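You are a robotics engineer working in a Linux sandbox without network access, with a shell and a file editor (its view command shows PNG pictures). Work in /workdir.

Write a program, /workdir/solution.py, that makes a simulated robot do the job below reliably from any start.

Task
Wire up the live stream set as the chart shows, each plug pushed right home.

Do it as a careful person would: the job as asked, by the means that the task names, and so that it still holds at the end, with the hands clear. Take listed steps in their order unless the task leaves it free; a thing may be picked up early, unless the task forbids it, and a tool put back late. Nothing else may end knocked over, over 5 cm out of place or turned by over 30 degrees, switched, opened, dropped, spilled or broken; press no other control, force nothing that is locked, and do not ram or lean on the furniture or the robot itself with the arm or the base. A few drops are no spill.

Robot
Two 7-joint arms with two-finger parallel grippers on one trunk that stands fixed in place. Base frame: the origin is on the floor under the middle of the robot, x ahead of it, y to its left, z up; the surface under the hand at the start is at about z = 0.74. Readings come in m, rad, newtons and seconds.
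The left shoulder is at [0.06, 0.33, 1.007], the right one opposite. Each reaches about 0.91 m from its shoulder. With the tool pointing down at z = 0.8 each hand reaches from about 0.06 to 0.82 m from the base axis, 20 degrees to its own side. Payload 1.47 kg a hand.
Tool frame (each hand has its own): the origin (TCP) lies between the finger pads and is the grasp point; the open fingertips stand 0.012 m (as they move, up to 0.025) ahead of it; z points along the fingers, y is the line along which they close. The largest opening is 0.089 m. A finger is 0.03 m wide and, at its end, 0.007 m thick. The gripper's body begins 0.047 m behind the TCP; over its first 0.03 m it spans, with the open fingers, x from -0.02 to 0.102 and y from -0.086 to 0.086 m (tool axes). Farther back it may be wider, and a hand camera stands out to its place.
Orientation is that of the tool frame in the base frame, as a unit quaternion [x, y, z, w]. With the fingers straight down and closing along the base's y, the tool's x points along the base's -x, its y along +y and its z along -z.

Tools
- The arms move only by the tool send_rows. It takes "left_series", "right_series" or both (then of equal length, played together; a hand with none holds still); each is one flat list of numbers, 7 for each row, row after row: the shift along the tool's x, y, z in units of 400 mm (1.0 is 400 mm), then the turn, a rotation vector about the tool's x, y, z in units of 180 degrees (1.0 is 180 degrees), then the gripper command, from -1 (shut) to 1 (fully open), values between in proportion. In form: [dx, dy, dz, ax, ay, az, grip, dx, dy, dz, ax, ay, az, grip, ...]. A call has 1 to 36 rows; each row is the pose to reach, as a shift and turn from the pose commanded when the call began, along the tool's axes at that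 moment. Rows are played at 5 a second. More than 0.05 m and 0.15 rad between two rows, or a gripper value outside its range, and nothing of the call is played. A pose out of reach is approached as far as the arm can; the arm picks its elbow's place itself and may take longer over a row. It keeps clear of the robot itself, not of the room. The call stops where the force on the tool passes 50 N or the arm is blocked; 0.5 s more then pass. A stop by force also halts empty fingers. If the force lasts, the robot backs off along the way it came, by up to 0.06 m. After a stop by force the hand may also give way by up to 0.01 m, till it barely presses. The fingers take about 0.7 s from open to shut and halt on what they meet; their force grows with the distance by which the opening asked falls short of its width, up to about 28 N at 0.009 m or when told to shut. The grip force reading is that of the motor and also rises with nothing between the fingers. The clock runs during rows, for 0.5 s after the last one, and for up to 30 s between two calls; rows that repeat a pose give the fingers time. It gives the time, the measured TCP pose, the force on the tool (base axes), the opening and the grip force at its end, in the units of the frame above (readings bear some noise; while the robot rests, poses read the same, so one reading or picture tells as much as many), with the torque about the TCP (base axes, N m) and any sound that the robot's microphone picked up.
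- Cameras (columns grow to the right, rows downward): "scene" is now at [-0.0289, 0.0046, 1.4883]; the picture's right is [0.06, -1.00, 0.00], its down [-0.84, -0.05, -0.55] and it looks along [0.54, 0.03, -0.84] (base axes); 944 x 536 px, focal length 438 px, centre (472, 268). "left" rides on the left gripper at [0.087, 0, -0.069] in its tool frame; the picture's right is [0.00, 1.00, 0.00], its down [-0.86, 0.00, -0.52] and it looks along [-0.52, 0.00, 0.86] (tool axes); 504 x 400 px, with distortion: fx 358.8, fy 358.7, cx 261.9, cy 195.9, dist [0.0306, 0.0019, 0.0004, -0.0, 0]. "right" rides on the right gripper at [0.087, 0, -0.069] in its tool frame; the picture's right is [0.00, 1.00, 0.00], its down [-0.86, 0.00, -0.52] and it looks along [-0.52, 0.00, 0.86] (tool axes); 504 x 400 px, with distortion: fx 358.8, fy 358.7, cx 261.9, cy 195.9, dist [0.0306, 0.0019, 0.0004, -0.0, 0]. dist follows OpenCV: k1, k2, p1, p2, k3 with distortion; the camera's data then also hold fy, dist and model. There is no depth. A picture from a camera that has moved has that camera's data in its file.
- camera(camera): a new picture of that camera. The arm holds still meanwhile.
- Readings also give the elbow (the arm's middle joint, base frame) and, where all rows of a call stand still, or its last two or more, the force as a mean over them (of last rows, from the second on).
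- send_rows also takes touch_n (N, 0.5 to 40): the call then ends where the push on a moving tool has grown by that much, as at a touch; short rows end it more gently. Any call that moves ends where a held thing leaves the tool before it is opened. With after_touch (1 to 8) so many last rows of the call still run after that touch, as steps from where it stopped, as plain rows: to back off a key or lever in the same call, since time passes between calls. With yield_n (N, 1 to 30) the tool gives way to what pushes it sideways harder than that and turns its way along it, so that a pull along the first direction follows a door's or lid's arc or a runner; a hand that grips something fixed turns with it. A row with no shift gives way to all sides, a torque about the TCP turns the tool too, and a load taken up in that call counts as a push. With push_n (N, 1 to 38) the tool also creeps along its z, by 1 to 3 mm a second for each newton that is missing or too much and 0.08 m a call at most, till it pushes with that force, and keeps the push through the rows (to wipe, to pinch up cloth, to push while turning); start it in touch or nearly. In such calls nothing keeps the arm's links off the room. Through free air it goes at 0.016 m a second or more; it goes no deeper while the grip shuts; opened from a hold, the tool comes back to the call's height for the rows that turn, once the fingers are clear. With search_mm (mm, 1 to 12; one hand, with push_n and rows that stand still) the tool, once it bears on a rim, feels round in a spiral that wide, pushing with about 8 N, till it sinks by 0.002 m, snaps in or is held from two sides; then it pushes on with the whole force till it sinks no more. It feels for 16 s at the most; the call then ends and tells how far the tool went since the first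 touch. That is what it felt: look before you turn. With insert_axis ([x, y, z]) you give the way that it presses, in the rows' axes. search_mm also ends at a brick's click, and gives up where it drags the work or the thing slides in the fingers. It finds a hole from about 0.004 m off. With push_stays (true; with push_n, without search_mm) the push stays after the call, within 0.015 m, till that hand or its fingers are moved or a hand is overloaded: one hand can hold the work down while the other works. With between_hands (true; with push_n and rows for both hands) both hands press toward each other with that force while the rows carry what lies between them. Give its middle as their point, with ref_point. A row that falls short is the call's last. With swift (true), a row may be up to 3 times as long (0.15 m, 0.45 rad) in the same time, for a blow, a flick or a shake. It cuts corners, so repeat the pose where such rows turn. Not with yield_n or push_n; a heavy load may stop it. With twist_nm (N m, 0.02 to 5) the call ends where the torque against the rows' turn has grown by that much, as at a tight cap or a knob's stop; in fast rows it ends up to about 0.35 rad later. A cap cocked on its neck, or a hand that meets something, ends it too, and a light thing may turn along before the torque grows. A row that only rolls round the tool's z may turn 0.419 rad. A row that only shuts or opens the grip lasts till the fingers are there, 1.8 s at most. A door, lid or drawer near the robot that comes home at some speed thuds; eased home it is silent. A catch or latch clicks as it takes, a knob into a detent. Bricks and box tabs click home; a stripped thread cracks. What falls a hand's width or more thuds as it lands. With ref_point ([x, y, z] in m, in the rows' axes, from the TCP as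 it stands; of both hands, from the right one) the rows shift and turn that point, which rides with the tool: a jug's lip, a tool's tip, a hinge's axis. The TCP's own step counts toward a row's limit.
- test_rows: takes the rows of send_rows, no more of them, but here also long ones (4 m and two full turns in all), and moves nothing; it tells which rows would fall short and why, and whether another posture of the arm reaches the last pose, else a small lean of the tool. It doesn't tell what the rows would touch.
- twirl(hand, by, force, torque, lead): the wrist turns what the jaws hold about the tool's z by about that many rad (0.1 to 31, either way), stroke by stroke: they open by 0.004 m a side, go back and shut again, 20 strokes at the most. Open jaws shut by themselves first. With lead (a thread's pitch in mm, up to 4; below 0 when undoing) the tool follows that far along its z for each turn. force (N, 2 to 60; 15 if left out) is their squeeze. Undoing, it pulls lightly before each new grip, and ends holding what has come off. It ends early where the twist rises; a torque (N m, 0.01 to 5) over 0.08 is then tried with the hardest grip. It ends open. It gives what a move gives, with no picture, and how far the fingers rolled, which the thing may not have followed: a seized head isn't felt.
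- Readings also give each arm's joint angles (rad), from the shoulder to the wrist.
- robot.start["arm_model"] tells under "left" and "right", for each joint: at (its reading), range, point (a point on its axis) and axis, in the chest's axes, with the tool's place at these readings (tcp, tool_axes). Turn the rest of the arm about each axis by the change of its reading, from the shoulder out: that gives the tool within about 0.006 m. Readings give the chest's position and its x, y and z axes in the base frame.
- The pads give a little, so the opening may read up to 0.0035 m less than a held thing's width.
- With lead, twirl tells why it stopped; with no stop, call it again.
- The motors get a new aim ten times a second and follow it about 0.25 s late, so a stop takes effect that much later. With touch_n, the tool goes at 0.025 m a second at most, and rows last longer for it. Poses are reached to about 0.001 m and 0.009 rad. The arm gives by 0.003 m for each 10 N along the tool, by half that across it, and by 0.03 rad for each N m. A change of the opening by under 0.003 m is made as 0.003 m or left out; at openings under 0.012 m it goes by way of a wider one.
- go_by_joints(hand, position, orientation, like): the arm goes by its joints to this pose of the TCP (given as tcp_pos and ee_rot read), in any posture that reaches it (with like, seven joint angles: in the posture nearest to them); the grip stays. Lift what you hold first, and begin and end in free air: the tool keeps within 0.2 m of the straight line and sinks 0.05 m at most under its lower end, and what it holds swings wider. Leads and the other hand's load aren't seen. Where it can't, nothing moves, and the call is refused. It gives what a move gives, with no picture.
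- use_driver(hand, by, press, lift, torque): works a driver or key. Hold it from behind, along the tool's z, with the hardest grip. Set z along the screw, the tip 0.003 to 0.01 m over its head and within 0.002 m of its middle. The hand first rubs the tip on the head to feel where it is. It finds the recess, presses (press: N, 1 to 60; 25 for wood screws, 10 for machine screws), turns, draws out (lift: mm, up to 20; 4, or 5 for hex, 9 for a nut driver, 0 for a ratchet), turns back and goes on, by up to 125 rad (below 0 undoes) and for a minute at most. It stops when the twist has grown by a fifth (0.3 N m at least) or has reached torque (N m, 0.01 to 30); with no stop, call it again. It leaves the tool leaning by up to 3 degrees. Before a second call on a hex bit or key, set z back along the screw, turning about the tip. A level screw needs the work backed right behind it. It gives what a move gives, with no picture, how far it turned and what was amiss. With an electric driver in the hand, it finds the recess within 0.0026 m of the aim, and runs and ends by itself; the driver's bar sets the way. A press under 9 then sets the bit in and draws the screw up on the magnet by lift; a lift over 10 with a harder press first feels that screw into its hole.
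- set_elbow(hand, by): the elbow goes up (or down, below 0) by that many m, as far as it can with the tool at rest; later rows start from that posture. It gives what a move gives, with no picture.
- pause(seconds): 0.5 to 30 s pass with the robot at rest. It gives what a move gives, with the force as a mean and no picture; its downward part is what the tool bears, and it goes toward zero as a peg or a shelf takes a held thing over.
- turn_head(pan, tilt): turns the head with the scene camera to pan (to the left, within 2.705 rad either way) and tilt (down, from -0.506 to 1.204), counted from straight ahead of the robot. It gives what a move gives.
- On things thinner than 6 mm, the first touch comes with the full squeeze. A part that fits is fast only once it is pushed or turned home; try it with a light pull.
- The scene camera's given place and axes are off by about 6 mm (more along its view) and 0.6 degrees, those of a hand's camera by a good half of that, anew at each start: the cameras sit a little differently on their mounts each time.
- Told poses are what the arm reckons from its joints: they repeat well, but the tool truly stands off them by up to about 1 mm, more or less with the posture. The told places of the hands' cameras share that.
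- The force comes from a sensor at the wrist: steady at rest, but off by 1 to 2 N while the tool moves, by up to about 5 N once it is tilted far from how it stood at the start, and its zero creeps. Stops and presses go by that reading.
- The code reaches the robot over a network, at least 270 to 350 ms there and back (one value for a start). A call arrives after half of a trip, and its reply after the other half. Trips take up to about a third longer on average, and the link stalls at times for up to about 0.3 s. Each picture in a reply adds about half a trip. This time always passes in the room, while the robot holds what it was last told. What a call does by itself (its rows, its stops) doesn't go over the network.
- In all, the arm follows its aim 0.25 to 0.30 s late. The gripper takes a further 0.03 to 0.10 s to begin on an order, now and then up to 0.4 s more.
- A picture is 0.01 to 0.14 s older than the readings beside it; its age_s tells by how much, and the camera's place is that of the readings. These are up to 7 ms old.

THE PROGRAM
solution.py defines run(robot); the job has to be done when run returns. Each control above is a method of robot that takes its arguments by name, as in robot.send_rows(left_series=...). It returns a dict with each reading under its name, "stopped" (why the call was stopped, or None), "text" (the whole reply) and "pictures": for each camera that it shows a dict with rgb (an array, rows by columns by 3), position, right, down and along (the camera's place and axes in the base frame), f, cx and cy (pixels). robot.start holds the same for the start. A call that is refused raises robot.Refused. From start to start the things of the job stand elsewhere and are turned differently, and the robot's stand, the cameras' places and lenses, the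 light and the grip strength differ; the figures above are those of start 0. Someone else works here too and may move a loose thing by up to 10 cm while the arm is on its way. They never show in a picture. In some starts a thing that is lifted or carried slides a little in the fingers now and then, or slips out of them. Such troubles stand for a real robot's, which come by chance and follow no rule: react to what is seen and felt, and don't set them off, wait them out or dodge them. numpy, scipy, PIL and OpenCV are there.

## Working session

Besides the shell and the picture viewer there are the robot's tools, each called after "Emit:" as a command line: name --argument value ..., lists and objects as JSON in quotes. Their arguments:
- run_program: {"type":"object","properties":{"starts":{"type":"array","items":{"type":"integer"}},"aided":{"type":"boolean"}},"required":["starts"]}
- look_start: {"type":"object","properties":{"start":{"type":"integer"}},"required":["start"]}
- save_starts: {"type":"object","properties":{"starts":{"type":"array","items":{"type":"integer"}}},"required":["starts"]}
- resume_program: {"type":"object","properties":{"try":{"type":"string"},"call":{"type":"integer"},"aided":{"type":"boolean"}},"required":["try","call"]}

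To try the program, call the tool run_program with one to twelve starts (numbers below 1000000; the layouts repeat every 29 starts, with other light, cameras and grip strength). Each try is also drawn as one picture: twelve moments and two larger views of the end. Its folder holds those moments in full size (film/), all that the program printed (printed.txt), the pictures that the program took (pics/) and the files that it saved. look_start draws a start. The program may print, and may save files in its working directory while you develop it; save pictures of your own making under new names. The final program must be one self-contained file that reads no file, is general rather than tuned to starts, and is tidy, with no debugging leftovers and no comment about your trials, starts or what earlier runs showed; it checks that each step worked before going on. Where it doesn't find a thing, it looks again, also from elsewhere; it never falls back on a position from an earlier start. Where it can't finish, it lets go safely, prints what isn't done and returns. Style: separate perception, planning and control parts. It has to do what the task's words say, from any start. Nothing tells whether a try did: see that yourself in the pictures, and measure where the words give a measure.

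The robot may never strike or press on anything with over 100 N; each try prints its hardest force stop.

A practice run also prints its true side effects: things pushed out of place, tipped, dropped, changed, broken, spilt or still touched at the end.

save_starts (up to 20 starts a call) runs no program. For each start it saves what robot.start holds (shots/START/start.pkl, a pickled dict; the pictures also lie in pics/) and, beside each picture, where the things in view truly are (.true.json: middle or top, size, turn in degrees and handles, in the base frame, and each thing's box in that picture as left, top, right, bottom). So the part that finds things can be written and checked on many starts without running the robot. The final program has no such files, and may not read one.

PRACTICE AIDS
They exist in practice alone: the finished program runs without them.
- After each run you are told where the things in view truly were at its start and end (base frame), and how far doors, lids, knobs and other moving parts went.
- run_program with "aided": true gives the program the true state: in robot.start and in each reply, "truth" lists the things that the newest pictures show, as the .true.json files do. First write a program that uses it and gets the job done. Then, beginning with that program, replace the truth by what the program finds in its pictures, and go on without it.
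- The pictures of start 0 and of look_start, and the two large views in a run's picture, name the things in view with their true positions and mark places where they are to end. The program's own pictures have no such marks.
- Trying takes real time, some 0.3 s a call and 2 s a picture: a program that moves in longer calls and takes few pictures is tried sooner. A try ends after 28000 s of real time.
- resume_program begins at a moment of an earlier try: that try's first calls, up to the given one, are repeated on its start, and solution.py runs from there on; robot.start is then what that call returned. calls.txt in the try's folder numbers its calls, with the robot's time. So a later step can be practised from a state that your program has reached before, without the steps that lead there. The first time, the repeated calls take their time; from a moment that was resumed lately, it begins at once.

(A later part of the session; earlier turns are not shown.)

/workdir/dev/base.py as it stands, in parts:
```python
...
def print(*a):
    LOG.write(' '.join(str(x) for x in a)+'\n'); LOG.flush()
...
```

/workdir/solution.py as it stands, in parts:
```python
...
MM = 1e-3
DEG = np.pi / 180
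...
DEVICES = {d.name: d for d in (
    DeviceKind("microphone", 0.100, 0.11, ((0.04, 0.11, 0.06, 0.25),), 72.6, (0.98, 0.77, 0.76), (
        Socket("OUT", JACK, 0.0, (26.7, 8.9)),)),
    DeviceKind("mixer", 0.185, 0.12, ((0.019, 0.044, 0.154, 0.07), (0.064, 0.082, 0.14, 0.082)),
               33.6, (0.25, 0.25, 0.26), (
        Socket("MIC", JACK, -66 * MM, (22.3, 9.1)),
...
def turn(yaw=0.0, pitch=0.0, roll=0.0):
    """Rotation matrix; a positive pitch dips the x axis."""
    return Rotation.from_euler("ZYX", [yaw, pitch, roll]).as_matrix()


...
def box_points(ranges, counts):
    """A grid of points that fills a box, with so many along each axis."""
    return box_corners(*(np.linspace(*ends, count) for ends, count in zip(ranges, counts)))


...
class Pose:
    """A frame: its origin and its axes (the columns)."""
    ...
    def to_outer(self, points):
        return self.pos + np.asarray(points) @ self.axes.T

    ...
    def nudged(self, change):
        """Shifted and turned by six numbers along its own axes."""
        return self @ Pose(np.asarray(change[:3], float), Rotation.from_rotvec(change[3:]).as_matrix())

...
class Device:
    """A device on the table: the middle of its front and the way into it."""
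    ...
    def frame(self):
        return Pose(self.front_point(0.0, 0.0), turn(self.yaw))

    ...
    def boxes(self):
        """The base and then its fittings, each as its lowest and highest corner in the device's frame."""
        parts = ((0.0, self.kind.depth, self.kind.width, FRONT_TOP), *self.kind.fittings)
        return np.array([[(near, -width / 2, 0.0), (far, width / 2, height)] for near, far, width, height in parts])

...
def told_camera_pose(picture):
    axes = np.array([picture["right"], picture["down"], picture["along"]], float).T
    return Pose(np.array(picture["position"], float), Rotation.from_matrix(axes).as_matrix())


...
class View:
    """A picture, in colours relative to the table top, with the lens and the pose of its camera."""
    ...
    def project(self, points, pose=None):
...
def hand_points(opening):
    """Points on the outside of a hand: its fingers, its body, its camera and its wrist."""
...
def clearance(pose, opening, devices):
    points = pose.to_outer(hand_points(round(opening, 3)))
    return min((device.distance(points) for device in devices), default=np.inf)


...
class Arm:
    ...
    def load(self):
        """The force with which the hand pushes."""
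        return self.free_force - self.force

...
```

View /workdir/v/a.png

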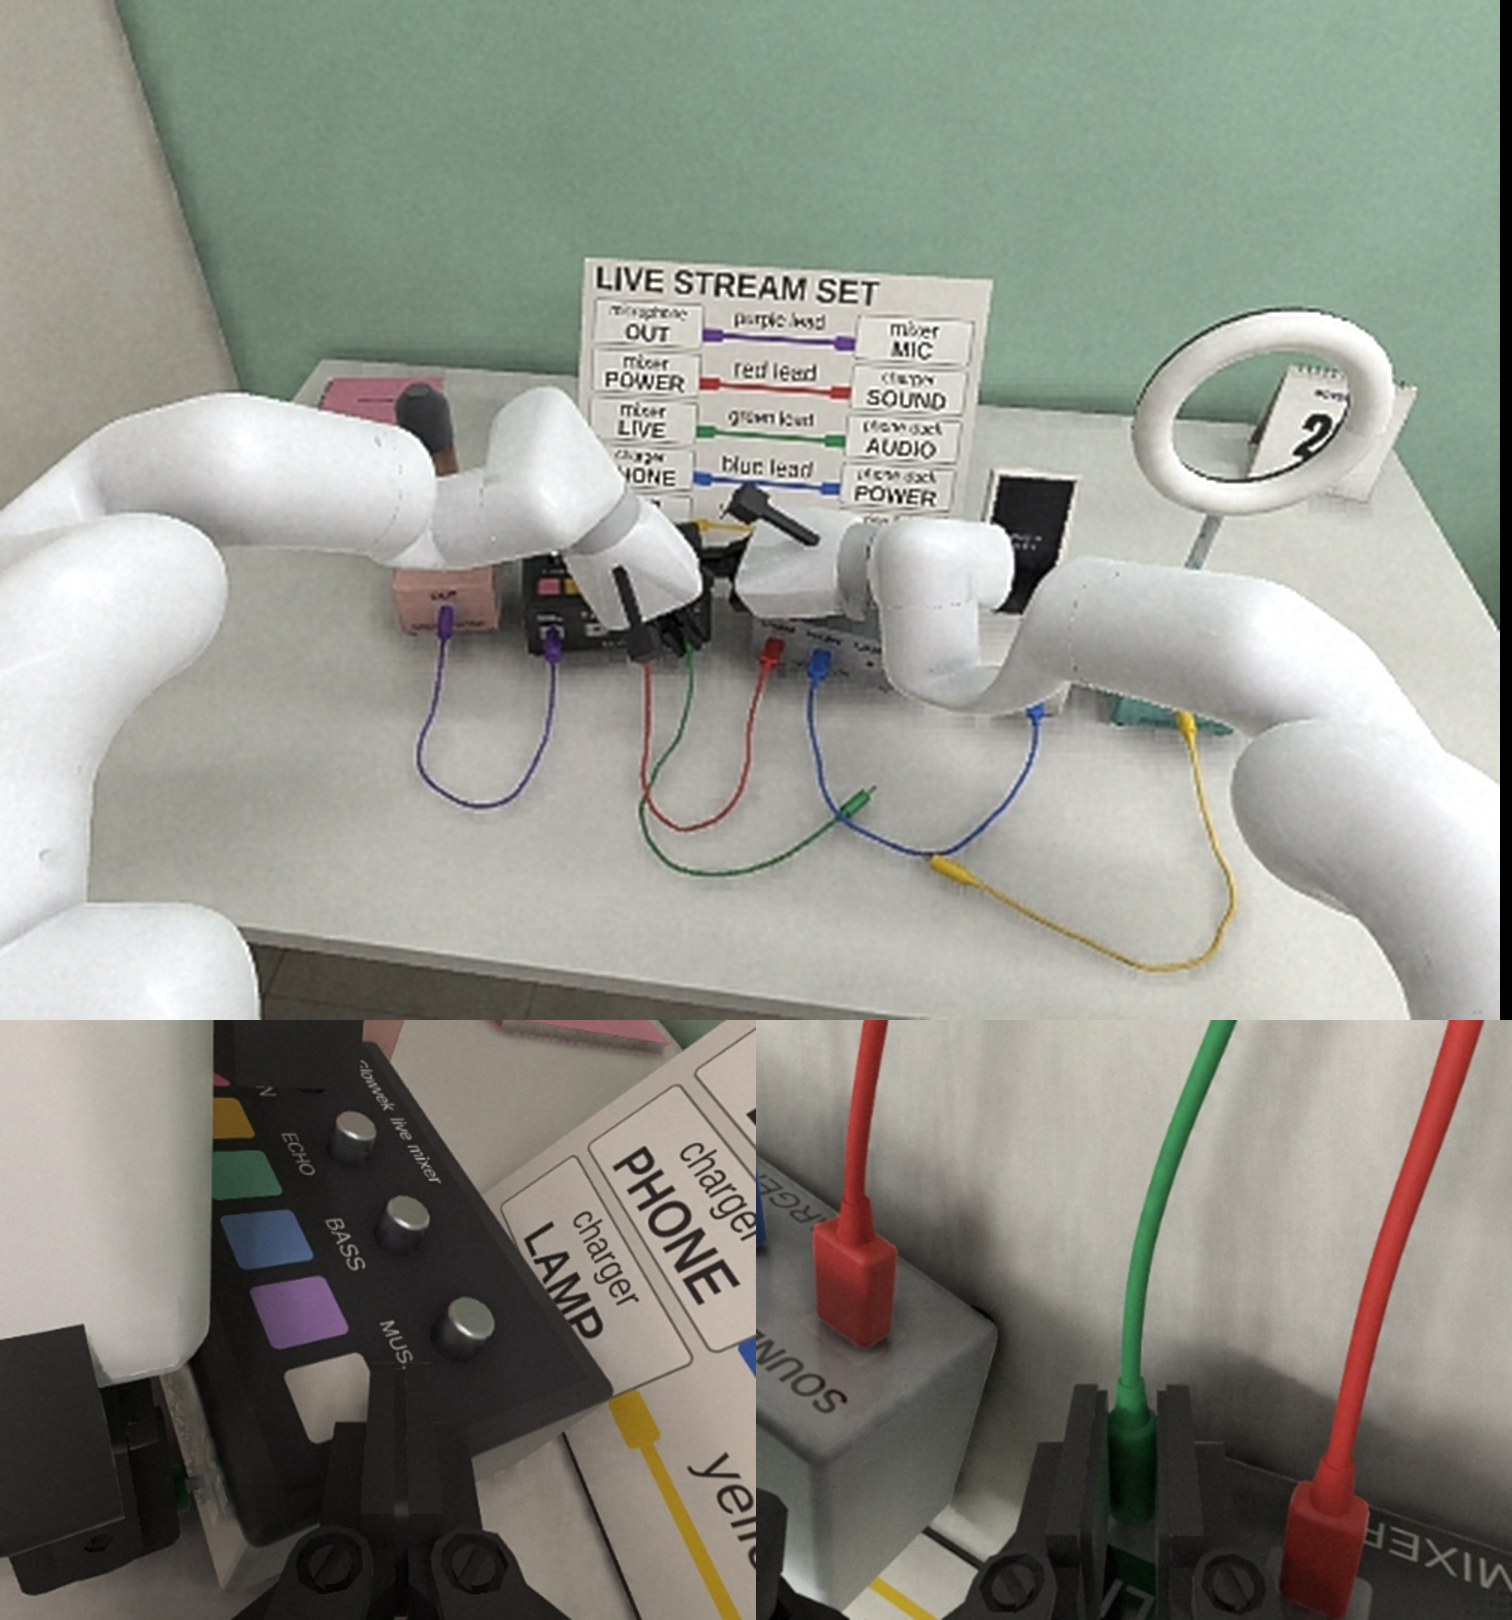

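```bash
cd /workdir; cat runs/033_start150/printed.txt | head -30; cat runs/033_start150/pics/421_scene.json; cat dev/build.py; sed -n 1,80p src/p1_camera.py; cat dev/hooks.py
```

```text
head L [712.8, 120.2, 790.9] [-0.3, 1.7, -0.7] R [769.5, 91.0, 830.2] [0.3, 1.8, 22.9] [-1.68, 0.85, -0.08] None None
head L [712.8, 120.2, 790.9] [0.3, 1.4, -0.6] R [769.6, 91.0, 830.2] [-0.7, 1.1, 23.2] [-1.61, 0.85, -0.18] None None
head L [712.8, 120.2, 790.9] [2.1, 0.8, -0.7] R [769.6, 91.0, 830.2] [-2.1, 0.3, 23.8] [-1.74, 0.89, -0.06] None None
head L [712.8, 120.2, 790.9] [2.8, 0.5, -0.6] R [769.6, 91.0, 830.2] [-2.1, -0.2, 24.1] [-1.81, 0.91, 0.22] None None
head L [712.8, 120.2, 790.9] [2.7, 0.5, -0.7] R [769.6, 91.0, 830.2] [-0.7, 0.2, 24.0] [-1.8, 0.87, 0.48] None None
head L [712.8, 120.2, 790.9] [-0.7, 2.0, -0.7] R [769.7, 91.0, 830.2] [2.2, 2.0, 22.7] [-1.6, 0.76, 0.34] None None
pause L [712.7, 120.2, 790.9] [-0.1, 1.5, -0.7] R [769.7, 91.0, 830.2] [-0.6, 0.8, 22.8] [-1.47, 0.8, -0.15] None None
push L [712.7, 120.2, 791.0] [-3.6, 1.9, -0.6] R [769.7, 91.0, 830.2] [-1.2, 0.6, 23.7] [-1.82, 0.9, 0.0] None None
push L [712.8, 120.2, 791.0] [-8.2, 3.1, 1.3] R [769.7, 91.0, 830.2] [2.1, 1.9, 22.4] [-1.6, 0.76, 0.3] None None
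push L [712.8, 120.3, 791.1] [-12.9, 3.9, 3.4] R [769.7, 91.0, 830.2] [2.0, 1.9, 22.4] [-1.65, 0.78, 0.13] None None
push L [713.2, 120.0, 791.0] [-11.6, 3.2, 2.1] R [769.8, 90.9, 830.2] [-0.4, 0.7, 22.9] [-1.72, 0.85, 0.13] None None
push L [714.6, 119.7, 791.0] [-11.3, 1.5, 0.8] R [769.8, 90.9, 830.2] [0.0, 1.1, 23.7] [-2.1, 0.98, -0.06] None None
push L [715.5, 119.5, 790.8] [-13.4, 3.1, 2.9] R [769.9, 90.9, 830.2] [1.5, 1.5, 22.6] [-1.69, 0.8, 0.25] None None
push L [716.2, 119.5, 790.6] [-17.1, 3.7, 5.6] R [769.9, 90.9, 830.2] [3.6, 2.7, 21.5] [-1.56, 0.72, 0.23] None None
push L [717.7, 119.2, 790.3] [-15.3, 2.7, 3.7] R [770.0, 90.8, 830.2] [1.8, 1.6, 22.3] [-1.67, 0.79, 0.14] None None
push L [719.8, 118.8, 789.9] [-13.5, 1.1, 2.7] R [770.0, 90.8, 830.2] [2.7, 1.9, 22.5] [-1.87, 0.84, 0.19] None None
push L [720.8, 118.7, 790.0] [-13.6, 0.8, 1.8] R [769.9, 90.8, 830.2] [3.1, 2.3, 21.9] [-1.75, 0.78, 0.0] None None
{"position": [-0.0166, 0.0129, 1.5078], "right": [0.1481, -0.989, 0.0001], "down": [-0.6751, -0.1011, -0.7307], "along": [0.7227, 0.1082, -0.6826], "f": 358.0, "cx": 472.0, "cy": 268.0, "age_s": 0.082}import sys,glob,re
src=''.join(open(f).read() for f in sorted(glob.glob('/workdir/src/p*.py')))
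if len(sys.argv)>1 and sys.argv[1]=='final':
    src=''.join(l for l in src.splitlines(True) if not re.match(r'\s*trace(_\w+)?\(',l))
else:
    src+=open('/workdir/dev/hooks.py').read()
compile(src,'solution.py','exec')
open('/workdir/solution.py','w').write(src); print(len(src.splitlines()),'lines')
# =============================================================================
# Perception: cameras
# =============================================================================

def told_camera_pose(picture):
    axes = np.array([picture["right"], picture["down"], picture["along"]], float).T
    return Pose(np.array(picture["position"], float), Rotation.from_matrix(axes).as_matrix())


def table_grid(middle, reach, step, z):
    """A level grid of points, its rows along x and its columns along y."""
    x, y = (middle[i] + np.arange(-int(reach[i] / step), int(reach[i] / step) + 1) * step for i in (0, 1))
    return np.stack(np.broadcast_arrays(x[:, None], y[None], z), axis=-1)


def table_white(picture):
    """The colour of the table top, from the strip in front of the devices."""
    view = View(picture, told_camera_pose(picture), np.float32(1.0))
    strip = table_grid((0.46, 0.0), (0.07, 0.45), 4 * MM, TABLE_Z)
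    colours = view.sample(view.rgb, strip)[view.sees(view.project(strip))]
    level = colours.mean(axis=1)
    return np.median(colours[level >= np.median(level)], axis=0)


class View:
    """A picture, in colours relative to the table top, with the lens and the pose of its camera."""

    def __init__(self, picture, pose, white):
        self.rgb = np.asarray(picture["rgb"], np.float32) / white
        self.grey = self.rgb.mean(axis=2)
        self.pose = pose
        self.focal = np.array([picture["f"], picture.get("fy", picture["f"])], float)
        self.centre = np.array([picture["cx"], picture["cy"]], float)
        self.distortion = np.array(picture.get("dist", np.zeros(5)), float)
        self.unhidden = np.ones(self.grey.shape, np.float32)

    @cached_property
    def tint(self):
        """For each lead, how much of its hue each pixel holds."""
        chroma = self.rgb - self.grey[..., None]
        strength = (chroma ** 2).sum(axis=2)
        tints = {}
        for lead, colour in LEAD_COLOURS.items():
            own = np.float32(colour / np.mean(colour) - 1)
            along = chroma @ unit(own)
            tints[lead] = np.maximum(along - np.sqrt(np.maximum(strength - along ** 2, 0)), 0) / np.linalg.norm(own)
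        return tints

    @cached_property
    def cover(self):
        """For each lead, the share of each pixel that it covers, whatever the shade."""
        return {lead: tint / (self.grey + np.float32(0.02)) for lead, tint in self.tint.items()}

    @cached_property
    def uncovered(self):
        return cv2.erode(self.unhidden * (self.any_lead() < 0.45), np.ones((3, 3)))

    def any_lead(self, but=None):
        return np.max([cover for lead, cover in self.cover.items() if lead != but], axis=0)

    def hide(self, corners, hidden=True):
        """Mark what lies behind a convex shape as hidden, or as not hidden after all."""
        pixels = np.clip(self.project(corners), -2000, 2000).round().astype(np.int32)
        cv2.fillConvexPoly(self.unhidden, cv2.convexHull(pixels), float(not hidden))

    def hide_device(self, device, margin):
        for low, high in device.boxes:
            self.hide(device.frame.to_outer(box_corners(*zip(low - margin, high + margin))))

    def hide_fingers(self, tool, opening):
        end = np.interp(-opening, -np.array(list(FINGER_END)), list(FINGER_END.values()))
        for corners, side in product((LINKAGE_OUTLINE, *(box_corners(*box) for box in FINGER_BOXES)), (1, -1)):
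            self.hide(tool.to_outer(np.multiply(corners, [1, side, -1]) * MM + [0, side * opening / 2, end]))

    def project(self, points, pose=None):
        local = (pose or self.pose).to_inner(points)
        depth = np.maximum(local[..., 2], 1e-3)
        x, y = local[..., 0] / depth, local[..., 1] / depth
        k1, k2, p1, p2, k3 = self.distortion
        r2 = x * x + y * y


# ---- dev hooks
import pickle as _pickle, time as _time
np.set_printoptions(suppress=True, linewidth=200)
_LOG = {'f': None, 'n': 0, 't': 0.0, 'truth': None}
def mm(v): return np.round(np.asarray(v, float) * 1000, 1).tolist()
def deg(v): return np.round(np.asarray(v, float) / DEG, 1).tolist()
def dev(d): return None if d is None else (mm(d.x), mm(d.y), deg(d.yaw))
def trace(*a):
    if _LOG['f'] is None: _LOG['f'] = open('log.txt', 'w')
    _LOG['f'].write(' '.join(str(x) for x in a) + '\n'); _LOG['f'].flush()
def trace_reply(arm, goal, reply):
    _LOG['t'] = reply['time']
    extra = [(k, v) for k, v in reply.items() if not k.startswith(('left', 'right', 'chest', 'head', 'text', 'pict', 'time', 'truth', 'stops')) and v is not None]
    extra += [(k, v) for k, v in reply.items() if 'reach' in k]
    e = goal.change_to(arm.pose)
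    trace('      .', arm.name[0], reply['time'], mm(arm.pose.pos), deg(hand_angles(arm.name, arm.pose)), 'err', mm(e[:3]), deg(np.linalg.norm(e[3:])), 'F', np.round(arm.force @ arm.pose.axes, 1).tolist(), 'w', mm(arm.opening), 'J', np.round(reply[arm.name + '_joint angles'], 1).tolist(), str(extra)[:230] if extra else '')
def trace_view(name, view, arm):
    _LOG['n'] += 1
    trace('      view', _LOG['n'], name)
    rgb = np.clip(view.rgb * 150, 0, 255).round().astype(np.uint8)
    _pickle.dump(dict(name=name, png=cv2.imencode('.png', rgb)[1], pos=view.pose.pos, axes=view.pose.axes, focal=view.focal, centre=view.centre, dist=view.distortion,
                      hand=arm and (arm.pose.pos, arm.pose.axes), opening=arm and arm.opening), open('view_%03d.pkl' % _LOG['n'], 'wb'))
def trace_grasp(link, arm, plug, grasp, place, cords):
    trace('  grasp', link, arm.name, 'firm' if grasp.firm else 'LOOSE' if grasp.free else 'BLOCKED', 'cost %.1f' % grasp.cost, 'open', mm(grasp.opening), 'angles', deg(hand_angles(arm.name, grasp.pose)), 'hold', mm(grasp.hold.pos), 'place', place and mm(place.pos))
    _pickle.dump(dict(lead=plug.lead, kind=plug.kind.name, plug=(plug.pose.pos, plug.pose.axes), hand=(grasp.pose.pos, grasp.pose.axes), opening=grasp.opening, cords=np.vstack(list(cords.values()))), open('grasp_%03d.pkl' % _LOG['n'], 'wb'))
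def trace_hold(link, helper, device, roll, pose, taken):
    hp = pose.to_outer(hand_points(0.0)); f = hp[hand_points(0.0)[:, 2] < 0]
    trace('  hold', link, helper.name, 'roll', round(roll, 2), 'spot', mm(device.frame.to_inner(f[f[:, 2].argmin()])[:2]), 'z', np.round(pose.axes[:, 2], 2), 'cam', np.round(-pose.axes[:, 0], 2), 'room', mm(KDTree(taken).query(hp)[0].min()))
```

```bash
cd /workdir; grep -n "HOLD\|steady touch" runs/032_start150/log.txt | head -20; grep -h "HOLD" runs/03*_start*/log.txt | head -60
```

```text
710:  steady touch [0.8, -0.8, 1.9]
```

```bash
cd /workdir; grep -H -A40 "^  hold" runs/0[23]*_start*/log.txt | grep -E "  hold |steady touch" | sed 's/runs\///; s/\/log.txt//' | cut -c1-190 | tail -90
```

```text
021_start30-  steady touch True [-0.5, 0.6, -1.8]
021_start33:  hold green lead to mixer LIVE left roll 0.45 spot [8.0, 0.0] z [-0.41  0.49  0.77] cam [-0.9  -0.12 -0.41] room 29.0
021_start33-  steady touch True [0.9, 0.8, -1.1]
021_start33:  hold red lead to mixer POWER right roll -0.0 spot [94.7, -85.0] z [-0.14 -0.4   0.91] cam [-0.99  0.03 -0.14] room 29.8
021_start33-  steady touch True [0.6, -0.4, -0.3]
021_start33:  hold blue lead to phone dock POWER left roll 0.0 spot [26.9, 43.7] z [-0.53  0.63  0.57] cam [-0.82 -0.56 -0.14] room 22.5
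021_start33-  steady touch True [1.2, 0.1, -1.1]
021_start34:  hold purple lead to mixer MIC right roll -0.45 spot [8.0, -0.0] z [-0.53 -0.63  0.57] cam [-0.82  0.21 -0.53] room 39.7
021_start34-  steady touch True [0.8, 0.4, -2.0]
021_start34:  hold blue lead to phone dock POWER left roll 0.0 spot [3.7, 44.0] z [-0.53  0.63  0.57] cam [-0.82 -0.56 -0.14] room 20.5
021_start34-  steady touch True [0.5, 0.5, -0.6]
021_start37:  hold purple lead to microphone OUT right roll -0.45 spot [8.0, -42.0] z [-0.53 -0.63  0.57] cam [-0.82  0.21 -0.53] room 21.8
022_start16:  hold green lead to phone dock AUDIO left roll 0.45 spot [39.9, 45.6] z [-0.16  0.93  0.34] cam [ 0.14 -0.32  0.94] room 23.6
022_start16-  steady touch [1.2, 0.5, 1.9]
022_start5:  hold blue lead to charger PHONE left roll 0.0 spot [39.0, 66.1] z [-0.15  0.87  0.47] cam [ 0.17 -0.45  0.88] room 24.6
022_start5-  steady touch [0.4, 1.1, -0.4]
022_start5:  hold green lead to phone dock AUDIO left roll 0.45 spot [39.8, 46.5] z [-0.16  0.93  0.34] cam [ 0.14 -0.32  0.94] room 23.4
022_start5-  steady touch [0.2, -0.1, 2.2]
023_start32:  hold green lead to phone dock AUDIO left roll 0.45 spot [40.0, 45.4] z [-0.16  0.93  0.34] cam [ 0.14 -0.32  0.94] room 23.9
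023_start32-  steady touch [0.3, 0.8, 1.7]
023_start32:  hold green lead to phone dock AUDIO left roll 0.45 spot [39.9, 45.9] z [-0.16  0.93  0.34] cam [ 0.14 -0.32  0.94] room 23.0
023_start32-  steady touch [0.9, -0.1, 2.0]
023_start33:  hold red lead to charger SOUND left roll 0.0 spot [72.6, 62.3] z [-0.14  0.81  0.57] cam [-0.07 -0.59  0.81] room 6.0
023_start33-  steady touch [1.0, -0.1, -0.3]
023_start33:  hold green lead to phone dock AUDIO left roll 0.45 spot [32.5, 45.0] z [0.   0.94 0.34] cam [-0.   -0.34  0.94] room 22.4
023_start33-  steady touch [1.1, 0.1, 0.7]
023_start33:  hold blue lead to phone dock POWER left roll 0.0 spot [32.5, 45.0] z [-0.41  0.71  0.57] cam [-0.91 -0.35 -0.21] room 29.6
023_start33-  steady touch [0.7, 0.7, -1.4]
023_start43:  hold red lead to mixer POWER right roll -0.0 spot [50.1, -82.1] z [-0.16 -0.93  0.34] cam [-0.11  0.36  0.93] room 33.7
023_start43-  steady touch [0.9, -0.6, 2.7]
023_start45:  hold green lead to phone dock AUDIO left roll 0.45 spot [39.9, 45.8] z [-0.16  0.93  0.34] cam [ 0.14 -0.32  0.94] room 24.2
023_start45-  steady touch [0.4, 0.0, 4.0]
023_start53:  hold red lead to charger SOUND right roll -0.0 spot [21.2, -53.0] z [-0.41 -0.49  0.77] cam [-0.72  0.69  0.06] room 20.8
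023_start53-  steady touch [0.0, -0.1, -0.3]
023_start53:  hold yellow lead to charger LAMP left roll 0.45 spot [49.7, -21.2] z [-0.14  0.81  0.57] cam [-0.99 -0.07 -0.14] room 41.6
023_start53-  steady touch [0.2, 0.2, 0.4]
023_start53:  hold blue lead to phone dock POWER left roll 0.0 spot [32.5, 45.0] z [-0.44  0.76  0.47] cam [-0.9  -0.38 -0.23] room 32.8
023_start53-  steady touch [0.0, -0.0, -1.4]
023_start53:  hold blue lead to charger PHONE left roll 0.0 spot [77.5, 62.5] z [-0.22  0.6   0.77] cam [-0.97 -0.08 -0.22] room 40.2
023_start53-  steady touch [0.3, -0.5, -1.1]
023_start57:  hold blue lead to phone dock POWER left roll 0.0 spot [15.6, 50.0] z [-0.6   0.72  0.34] cam [ 0.29 -0.2   0.94] room 10.2
023_start57-  steady touch [0.3, 0.4, -0.0]
023_start57:  hold green lead to phone dock AUDIO left roll 0.45 spot [38.4, 49.6] z [-0.6   0.72  0.34] cam [ 0.29 -0.2   0.94] room 17.0
023_start57-  steady touch [0.3, 0.3, 1.9]
023_start57:  hold green lead to phone dock AUDIO left roll 0.45 spot [32.5, 45.0] z [-0.47  0.81  0.34] cam [ 0.17 -0.3   0.94] room 19.2
023_start57-  steady touch [0.3, 0.4, 0.9]
023_start57:  hold green lead to phone dock AUDIO left roll 0.45 spot [28.5, 42.2] z [-0.6   0.72  0.34] cam [ 0.08 -0.37  0.93] room 12.5
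023_start57-  steady touch [-1.0, -1.6, 2.0]
023_start59:  hold red lead to mixer POWER right roll -0.0 spot [55.0, -82.5] z [-0.47 -0.81  0.34] cam [0.17 0.3  0.94] room 19.5
023_start59-  steady touch [-0.0, 0.1, 0.8]
023_start63:  hold green lead to mixer LIVE right roll -0.45 spot [55.0, -82.5] z [-0.47 -0.81  0.34] cam [-0.28  0.51  0.81] room 11.1
023_start63-  steady touch [-0.2, -0.2, 0.2]
023_start63:  hold red lead to charger SOUND right roll -0.0 spot [32.5, -20.8] z [-0.53 -0.63  0.57] cam [-0.82  0.21 -0.53] room 29.8
023_start63-  steady touch [0.5, 0.1, -1.0]
023_start63:  hold red lead to mixer POWER right roll -0.0 spot [55.0, -82.5] z [-0.47 -0.81  0.34] cam [0.17 0.3  0.94] room 17.4
023_start63-  steady touch [0.3, 0.1, 1.2]
023_start63:  hold red lead to mixer POWER right roll -0.0 spot [51.1, -79.7] z [-0.47 -0.81  0.34] cam [-0.06  0.42  0.91] room 15.0
023_start63-  steady touch [-0.1, -0.9, 2.4]
023_start63:  hold green lead to phone dock AUDIO left roll 0.45 spot [32.5, 45.0] z [-0.32  0.88  0.34] cam [-0.21 -0.42  0.88] room 19.4
023_start63-  steady touch [0.7, -0.6, -0.9]
023_start63:  hold yellow lead to charger LAMP left roll 0.45 spot [32.5, 0.0] z [-0.28  0.77  0.57] cam [-0.95 -0.14 -0.28] room 36.1
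023_start63-  steady touch [-0.0, -0.3, -1.6]
025_start32:  hold green lead to mixer LIVE right roll -0.45 spot [50.2, -83.6] z [ 0.   -0.82  0.57] cam [-0.26  0.55  0.79] room 29.5
025_start32-  steady touch [0.6, -0.6, -0.0]
025_start63:  hold green lead to mixer LIVE right roll -0.45 spot [55.0, -82.5] z [-0.47 -0.81  0.34] cam [0.17 0.3  0.94] room 9.6
025_start63-  steady touch [-0.0, -1.8, 6.5]
025_start63:  hold green lead to mixer LIVE right roll -0.45 spot [32.5, -82.5] z [-0.32 -0.88  0.34] cam [-0.21  0.42  0.88] room 10.7
025_start63-  steady touch [-0.0, -0.7, 1.6]
026_start125:  hold purple lead to microphone OUT right roll -0.45 spot [10.0, -40.0] z [-0.53 -0.63  0.57] cam [-0.85  0.4  -0.35] room 19.5
026_start125-  steady touch [-0.2, 0.6, -1.5]
026_start133:  hold purple lead to microphone OUT right roll -0.45 spot [6.2, -37.0] z [-0.44 -0.76  0.47] cam [0.   0.52 0.85] room 11.9
026_start133-  steady touch [-0.2, 0.3, -0.1]
030_start138:  hold red lead to charger SOUND right roll -0.0 spot [32.5, -20.8] z [-0.53 -0.63  0.57] cam [-0.85  0.4  -0.35] room 27.2
030_start138-  steady touch [-0.3, 0.4, -1.6]
030_start138:  hold red lead to mixer POWER right roll -0.0 spot [55.0, -82.5] z [-0.47 -0.81  0.34] cam [0.17 0.3  0.94] room 30.3
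030_start138-  steady touch [-0.1, 0.2, 0.4]
030_start138:  hold red lead to mixer POWER right roll -0.0 spot [73.0, -80.7] z [-0.47 -0.81  0.34] cam [-0.06  0.42  0.91] room 31.4
030_start138-  steady touch [0.1, 0.5, 3.5]
030_start138:  hold red lead to mixer POWER right roll -0.0 spot [55.0, -82.5] z [-0.47 -0.81  0.34] cam [0.17 0.3  0.94] room 28.8
030_start138-  steady touch [-0.1, 0.5, 1.0]
030_start142:  hold red lead to mixer POWER right roll -0.0 spot [55.0, -82.5] z [-0.47 -0.81  0.34] cam [0.17 0.3  0.94] room 20.5
030_start142-  steady touch [-0.5, -0.0, 0.7]
031_start138:  hold red lead to charger SOUND right roll -0.0 spot [27.4, 1.4] z [-0.57 -0.68  0.47] cam [-0.81  0.57 -0.15] room 29.8
031_start138-  steady touch [-1.2, 0.8, 7.6]
031_start138:  hold red lead to charger SOUND right roll -0.0 spot [55.0, 0.0] z [-0.27 -0.32  0.91] cam [-0.96  0.05 -0.27] room 21.8
031_start138-  steady touch [-0.1, 1.1, -1.1]
031_start138:  hold blue lead to charger PHONE left roll 0.0 spot [10.0, 62.5] z [-0.22  0.6   0.77] cam [-0.97 -0.08 -0.22] room 7.0
031_start138-  steady touch [0.0, -0.5, -1.8]
032_start150:  hold green lead to mixer LIVE right roll -0.45 spot [32.5, -82.5] z [-0.32 -0.88  0.34] cam [-0.21  0.42  0.88] room 10.9
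032_start150-  steady touch [0.8, -0.8, 1.9]
```

```bash
cd /workdir; sed -n 700,730p runs/032_start150/log.txt | cut -c1-220; grep "^device\|inspect" runs/032_start150/log.txt | head -12
```

```text
  watch creep 19.2 (723.0, 181.7, 12.3) felt 3.8 seen 3.8 snap False
      . l 723.5 [713.6, 112.4, 792.4] [11.9, -0.3, -0.6] err [-0.1, 0.0, -0.1] 0.1 F [0.3, -0.5, -0.1] w 11.9 J [0.2, 1.0, 0.3, 1.1, -0.2, 1.1, -2.5] 
      swung right [590.5, -139.1, 899.8] [0.1, -0.8, -0.2] [ 0.124  0.386  0.255  1.747 -0.11   1.026 -1.934]
      test left [723.1, 124.2, 789.5] [12.1, -0.5, -32.0] every row is in reach
      test right [767.9, 91.1, 815.1] [-63.2, 62.0, 43.2] every row is in reach
  hold green lead to mixer LIVE right roll -0.45 spot [32.5, -82.5] z [-0.32 -0.88  0.34] cam [-0.21  0.42  0.88] room 10.9
      . l 730.0 [711.8, 120.3, 790.3] [11.9, -0.4, -26.7] err [-0.2, 0.2, -0.1] 0.4 F [-0.6, 2.9, 0.6] w 11.9 J [-0.2, 0.9, 0.6, 1.5, 0.0, 0.7, -2.8] 
      . r 734.5 [666.9, 42.3, 870.9] [-63.0, 61.9, 43.2] err [-1.4, -0.9, -0.5] 0.3 F [-1.4, 3.8, -1.6] w 0.0 J [-0.3, 1.0, 1.0, 1.7, 1.3, 0.3, -2.7] 
      . r 740.9 [767.6, 90.6, 842.0] [-63.5, 62.0, 43.0] err [0.2, -0.2, 0.5] 0.1 F [-1.1, 3.7, -1.7] w 0.0 J [0.1, 1.2, 0.7, 1.1, 1.0, 0.4, -2.3] 
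      . r 742.9 [768.7, 90.3, 832.0] [-63.7, 62.0, 42.8] err [-8.3, 4.1, 3.8] 0.2 F [-1.5, 3.7, -1.7] w 0.0 J [0.1, 1.3, 0.7, 1.0, 1.0, 0.4, -2.3] [('stopped', "stopped in row 6 (right hand): the force on the tool change
  steady touch [0.8, -0.8, 1.9]
      . r 744.4 [768.9, 90.5, 831.1] [-64.6, 61.5, 42.1] err [-4.5, 1.8, 1.5] 0.7 F [-7.1, 4.2, 1.1] w 0.0 J [0.1, 1.3, 0.7, 1.0, 1.0, 0.4, -2.3] 
      . r 745.8 [769.0, 90.8, 830.4] [-64.9, 60.9, 41.9] err [-8.9, 3.8, 2.9] 1.2 F [-12.0, 6.4, 2.4] w 0.0 J [0.1, 1.3, 0.7, 1.0, 1.0, 0.4, -2.3] 
      . r 747.3 [769.7, 90.6, 830.4] [-65.1, 60.8, 41.8] err [-12.1, 6.1, 4.4] 1.4 F [-12.1, 5.3, 7.8] w 0.0 J [0.1, 1.3, 0.7, 1.0, 1.0, 0.4, -2.3] 
      . r 748.6 [770.0, 90.6, 830.4] [-64.6, 60.6, 42.4] err [-15.4, 7.8, 4.7] 1.5 F [-20.3, 6.9, 7.5] w 0.0 J [0.1, 1.3, 0.7, 1.0, 1.0, 0.4, -2.3] 
      . r 749.7 [770.0, 90.6, 830.5] [-64.2, 60.5, 42.8] err [-16.3, 9.1, 5.1] 1.5 F [-19.9, 10.3, 4.1] w 0.0 J [0.1, 1.3, 0.7, 1.0, 1.0, 0.4, -2.3] 
      . r 750.8 [770.2, 90.6, 830.6] [-64.3, 60.5, 42.9] err [-17.3, 10.0, 6.0] 1.6 F [-21.9, 10.0, 6.9] w 0.0 J [0.1, 1.3, 0.7, 1.0, 1.0, 0.4, -2.3] 
      . l 756.5 [715.1, 120.3, 790.6] [11.5, 0.1, -26.7] err [-6.4, -3.9, -2.5] 0.8 F [-6.0, -1.4, -1.5] w 11.9 J [-0.2, 0.9, 0.6, 1.4, -0.0, 0.7, -2.8] 
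      view 111 left
  creep -0.0 0.14
  gap fit 0.52 [-3.7, -0.1, -0.0] [-0.1, 0.4, -1.0]
  watch creep 21.0 (724.8, 181.7, 12.8) felt 3.2 seen 3.7 snap False
      . l 763.1 [721.6, 121.4, 790.4] [11.4, 0.1, -26.8] err [-6.7, -4.1, -3.6] 0.9 F [-5.5, -1.8, -1.6] w 11.9 J [-0.2, 1.0, 0.6, 1.4, -0.0, 0.7, -2.8] 
      view 112 left
  creep 0.81 0.1
  gap fit 0.56 [-2.1, 0.2, -0.1] [-0.1, -0.2, -0.3]
  watch creep 26.2 (730.0, 182.2, 12.8) felt 1.8 seen 2.1 snap False
      . l 765.4 [721.5, 121.4, 790.4] [11.5, 0.2, -26.8] err [-0.1, 0.0, 0.0] 0.1 F [-0.1, 1.3, -0.1] w 11.9 J [-0.2, 1.0, 0.6, 1.4, -0.0, 0.7, -2.8] 
      . r 767.7 [769.8, 90.7, 830.5] [-63.9, 60.6, 43.0] err [-0.0, -0.4, 0.0] 0.3 F [-2.5, 3.9, -0.8] w 0.0 J [0.1, 1.3, 0.7, 1.0, 1.0, 0.4, -2.3] 
      . r 769.0 [767.4, 91.7, 841.7] [-62.0, 62.1, 44.5] err [-0.0, -0.7, -0.6] 0.6 F [-1.2, 3.6, -1.7] w 0.0 J [0.1, 1.3, 0.7, 1.1, 1.0, 0.4, -2.3] 
      . r 773.4 [591.2, -139.6, 901.8] [-45.4, 0.1, -0.3] err [0.8, 0.1, 2.0] 0.3 F [0.3, 0.1, 0.2] w 0.0 J [0.1, 0.4, 0.3, 1.7, -0.1, 1.0, -1.9] 
device microphone (744.4, 351.3, 10.0) (722.5, 358.2, 11.8)
device mixer (730.4, 172.6, 10.0) (708.4, 179.5, 10.3)
device charger (739.3, -21.0, -20.0) (715.6, -12.7, -16.6)
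device phone dock (715.3, -199.1, 0.0) (690.0, -190.0, 0.2)
device ring light (717.4, -358.8, 0.0) (689.9, -345.0, 0.2)
inspect green lead to mixer LIVE (719.5, 181.8, 10.0) (717.9, 182.1, 12.3)
inspect green lead to mixer LIVE (730.0, 182.2, 12.8) (729.2, 182.1, 16.0)
inspect green lead to mixer LIVE (732.0, 182.1, 16.0) (731.4, 182.2, 16.6)
inspect green lead to mixer LIVE (733.6, 181.7, 16.6) (733.1, 181.5, 17.1)
inspect green lead to mixer LIVE (737.9, 182.1, 17.1) (737.8, 181.9, 18.8)
inspect green lead to mixer LIVE (739.0, 182.8, 18.8) (739.4, 183.1, 19.1)
device mixer (744.5, 185.0, 19.1) (743.1, 184.6, 20.1)
```

```bash
cd /workdir; cat > dev/ov1.py <<'E'
import sys,json; sys.path.insert(0,'/workdir')
from solution import *
d=json.load(open('/workdir/runs/033_start150/pics/421_scene.json')); im=Image.open('/workdir/runs/033_start150/pics/421_scene.png'); d['rgb']=np.array(im.convert('RGB'))
fix=[l for l in open('/workdir/runs/032_start150/log.txt') if l.startswith('scene fix')][0]; print(fix)
import re
n=[float(x) for x in re.findall(r'-?\d+\.\d+',fix)]
v=View(d,told_camera_pose(d).nudged(np.r_[np.array(n[:3])*MM,np.array(n[3:])*DEG]),1.0)
S=8; x0,y0=410,180
big=im.crop((x0,y0,x0+190,y0+130)).resize((190*S,130*S),Image.LANCZOS); dr=ImageDraw.Draw(big)
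def dots(p,c):
    for u,w in v.project(p): 
        u=(u-x0)*S; w=(w-y0)*S; dr.ellipse((u-2,w-2,u+2,w+2),fill=c)
R=Pose(np.array([769.6,91.0,830.2])*MM,turn(*np.array([-64.3,60.5,42.9])*DEG))
L=Pose(np.array([712.8,120.2,790.9])*MM,turn(*np.array([11.9,-0.4,-26.7])*DEG))
dots(R.to_outer(hand_points(0.0)),'red'); dots(L.to_outer(hand_points(0.012)),'blue')
ch=Device(DEVICES['charger'],0.7156,-0.0127,-16.6*DEG)
dots(ch.frame.to_outer(box_points(list(zip(*ch.boxes[0])),(8,8,2))),'green')
print(clearance(R,0.0,[ch]))
big.save('/workdir/v/a.png')
E
python3 dev/build.py; python3 dev/ov1.py; grep "watch\|sight" runs/032_start150/log.txt | head -40 | cut -c1-120
```

```text
2142 lines
scene fix [-1.4, 4.5, -3.9] [-0.7, -0.4, 0.2]

0.016031513205257253
  sight (708.4, 179.5, 10.3) (708.2, 179.7, 10.4)
  watch creep 1.1 (709.3, 179.9, 10.4) felt 10.4 seen 9.6 snap False
  watch creep 2.4 (710.3, 181.2, 10.4) felt 5.8 seen 5.5 snap False
  watch creep 2.6 (710.5, 181.6, 10.4) felt 1.6 seen 1.3 snap False
  watch creep 2.9 (710.8, 181.5, 10.4) felt -1.3 seen -1.4 snap True
  sight (722.5, 358.2, 11.8) (722.1, 358.0, 12.5)
  watch creep 1.5 (723.5, 358.4, 11.8) felt 10.8 seen 10.3 snap False
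  watch creep 1.9 (724.1, 358.1, 11.8) felt 6.1 seen 6.0 snap False
  watch creep 2.0 (724.1, 358.1, 11.8) felt 0.4 seen 0.8 snap True
  sight (715.6, -12.7, -16.6) (714.4, -11.6, -16.6)
  watch creep 0.7 (715.0, -12.0, -16.6) felt 1.2 seen 1.4 snap False
  watch creep 1.3 (715.8, -11.6, -16.6) felt -2.6 seen -2.0 snap True
  sight (710.8, 181.5, 10.4) (709.3, 181.7, 9.3)
  watch creep 3.2 (709.6, 181.7, 9.3) felt 2.8 seen 3.6 snap False
  watch creep 4.3 (710.7, 181.8, 9.3) felt 1.6 seen 3.0 snap False
  watch creep 5.2 (711.6, 181.7, 9.3) felt 1.8 seen 2.5 snap False
  watch creep 5.7 (712.2, 181.7, 9.3) felt -1.2 seen 0.1 snap True
  sight (690.0, -190.0, 0.2) (689.9, -190.0, 0.2)
  watch creep -0.1 (689.8, -190.0, 0.2) felt 2.6 seen 3.5 snap False
  watch creep 0.6 (690.5, -190.4, 0.2) felt -0.7 seen 0.3 snap True
  sight (689.9, -345.0, 0.2) (689.5, -345.4, 0.0)
  watch creep 0.9 (690.4, -345.5, 0.0) felt -0.0 seen -1.0 snap True
  sight (715.8, -11.6, -16.6) (716.9, -12.3, -17.2)
  watch creep 1.6 (717.2, -12.4, -17.2) felt 2.8 seen 2.7 snap False
  watch creep 2.0 (717.5, -12.6, -17.2) felt 0.9 seen 0.8 snap False
  watch creep 2.1 (717.7, -12.2, -17.2) felt -0.9 seen -1.2 snap True
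  sight (717.7, -12.2, -17.2) (716.8, -13.0, -17.2)
  watch creep 2.7 (717.4, -13.0, -17.2) felt -0.5 seen -1.9 snap True
  sight (712.2, 181.7, 9.3) (711.0, 180.7, 10.0)
  watch creep 6.7 (712.0, 180.5, 10.0) felt 3.0 seen 2.8 snap False
  watch creep 9.0 (714.3, 180.8, 10.0) felt 2.0 seen 2.3 snap False
  watch creep 14.3 (719.5, 181.8, 10.0) felt 0.9 seen 1.4 snap False
  watch creep 19.6 (723.5, 181.5, 12.3) felt 3.9 seen 2.8 snap False
  watch creep 19.0 (722.9, 181.7, 12.3) felt 4.0 seen 3.3 snap False
  watch creep 17.6 (721.2, 182.3, 12.3) felt 4.4 seen 3.6 snap False
  watch creep 15.9 (719.4, 182.7, 12.3) felt 5.9 seen 4.5 snap False
  watch creep 19.2 (723.0, 181.7, 12.3) felt 3.8 seen 3.8 snap False
  watch creep 21.0 (724.8, 181.7, 12.8) felt 3.2 seen 3.7 snap False
  watch creep 26.2 (730.0, 182.2, 12.8) felt 1.8 seen 2.1 snap False
  watch creep 30.7 (734.2, 181.4, 16.0) felt 3.8 seen 4.0 snap False
```

View /workdir/v/a.png

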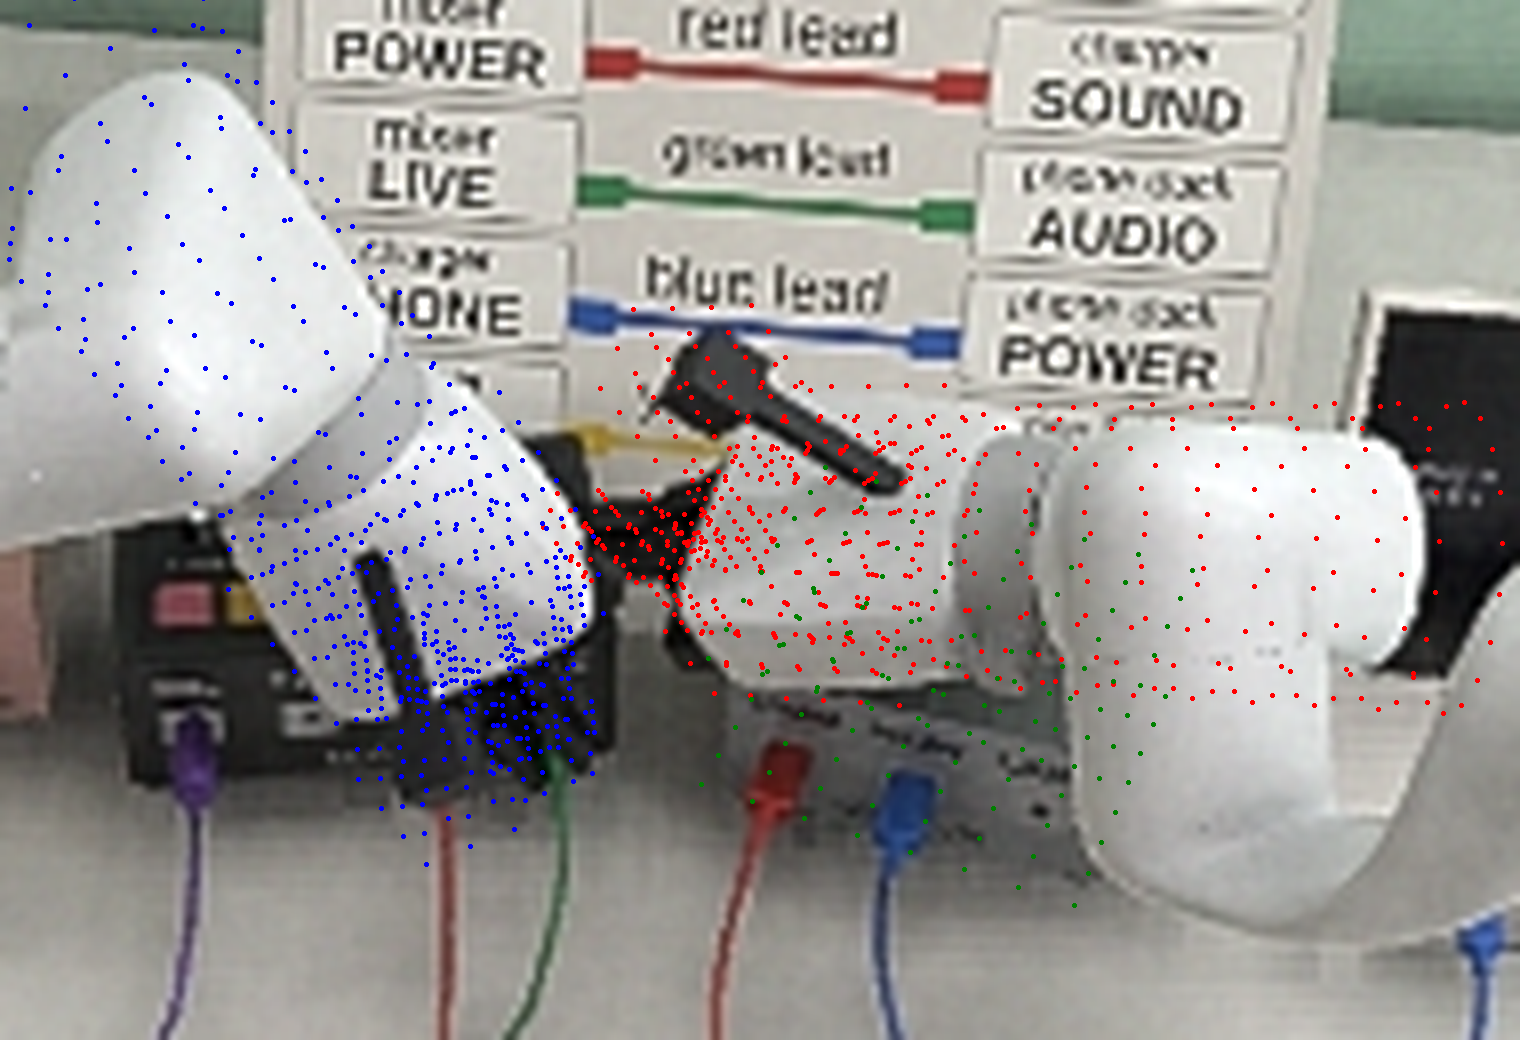

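```bash
cd /workdir; ls shots | head -3; f=$(ls shots/5/pics/*scene.true.json); python3 -c "
import json,sys
for t in json.load(open('$f')): print(t)
" | cut -c1-260 | head -30; python3 -c "
from PIL import Image
im=Image.open('shots/5/pics/000_scene.png'); print(im.size); im.crop((250,0,700,260)).resize((1800,1040),Image.LANCZOS).save('v/a.png')"
```

```text
0
1
10
time_s
things
(944, 536)
```

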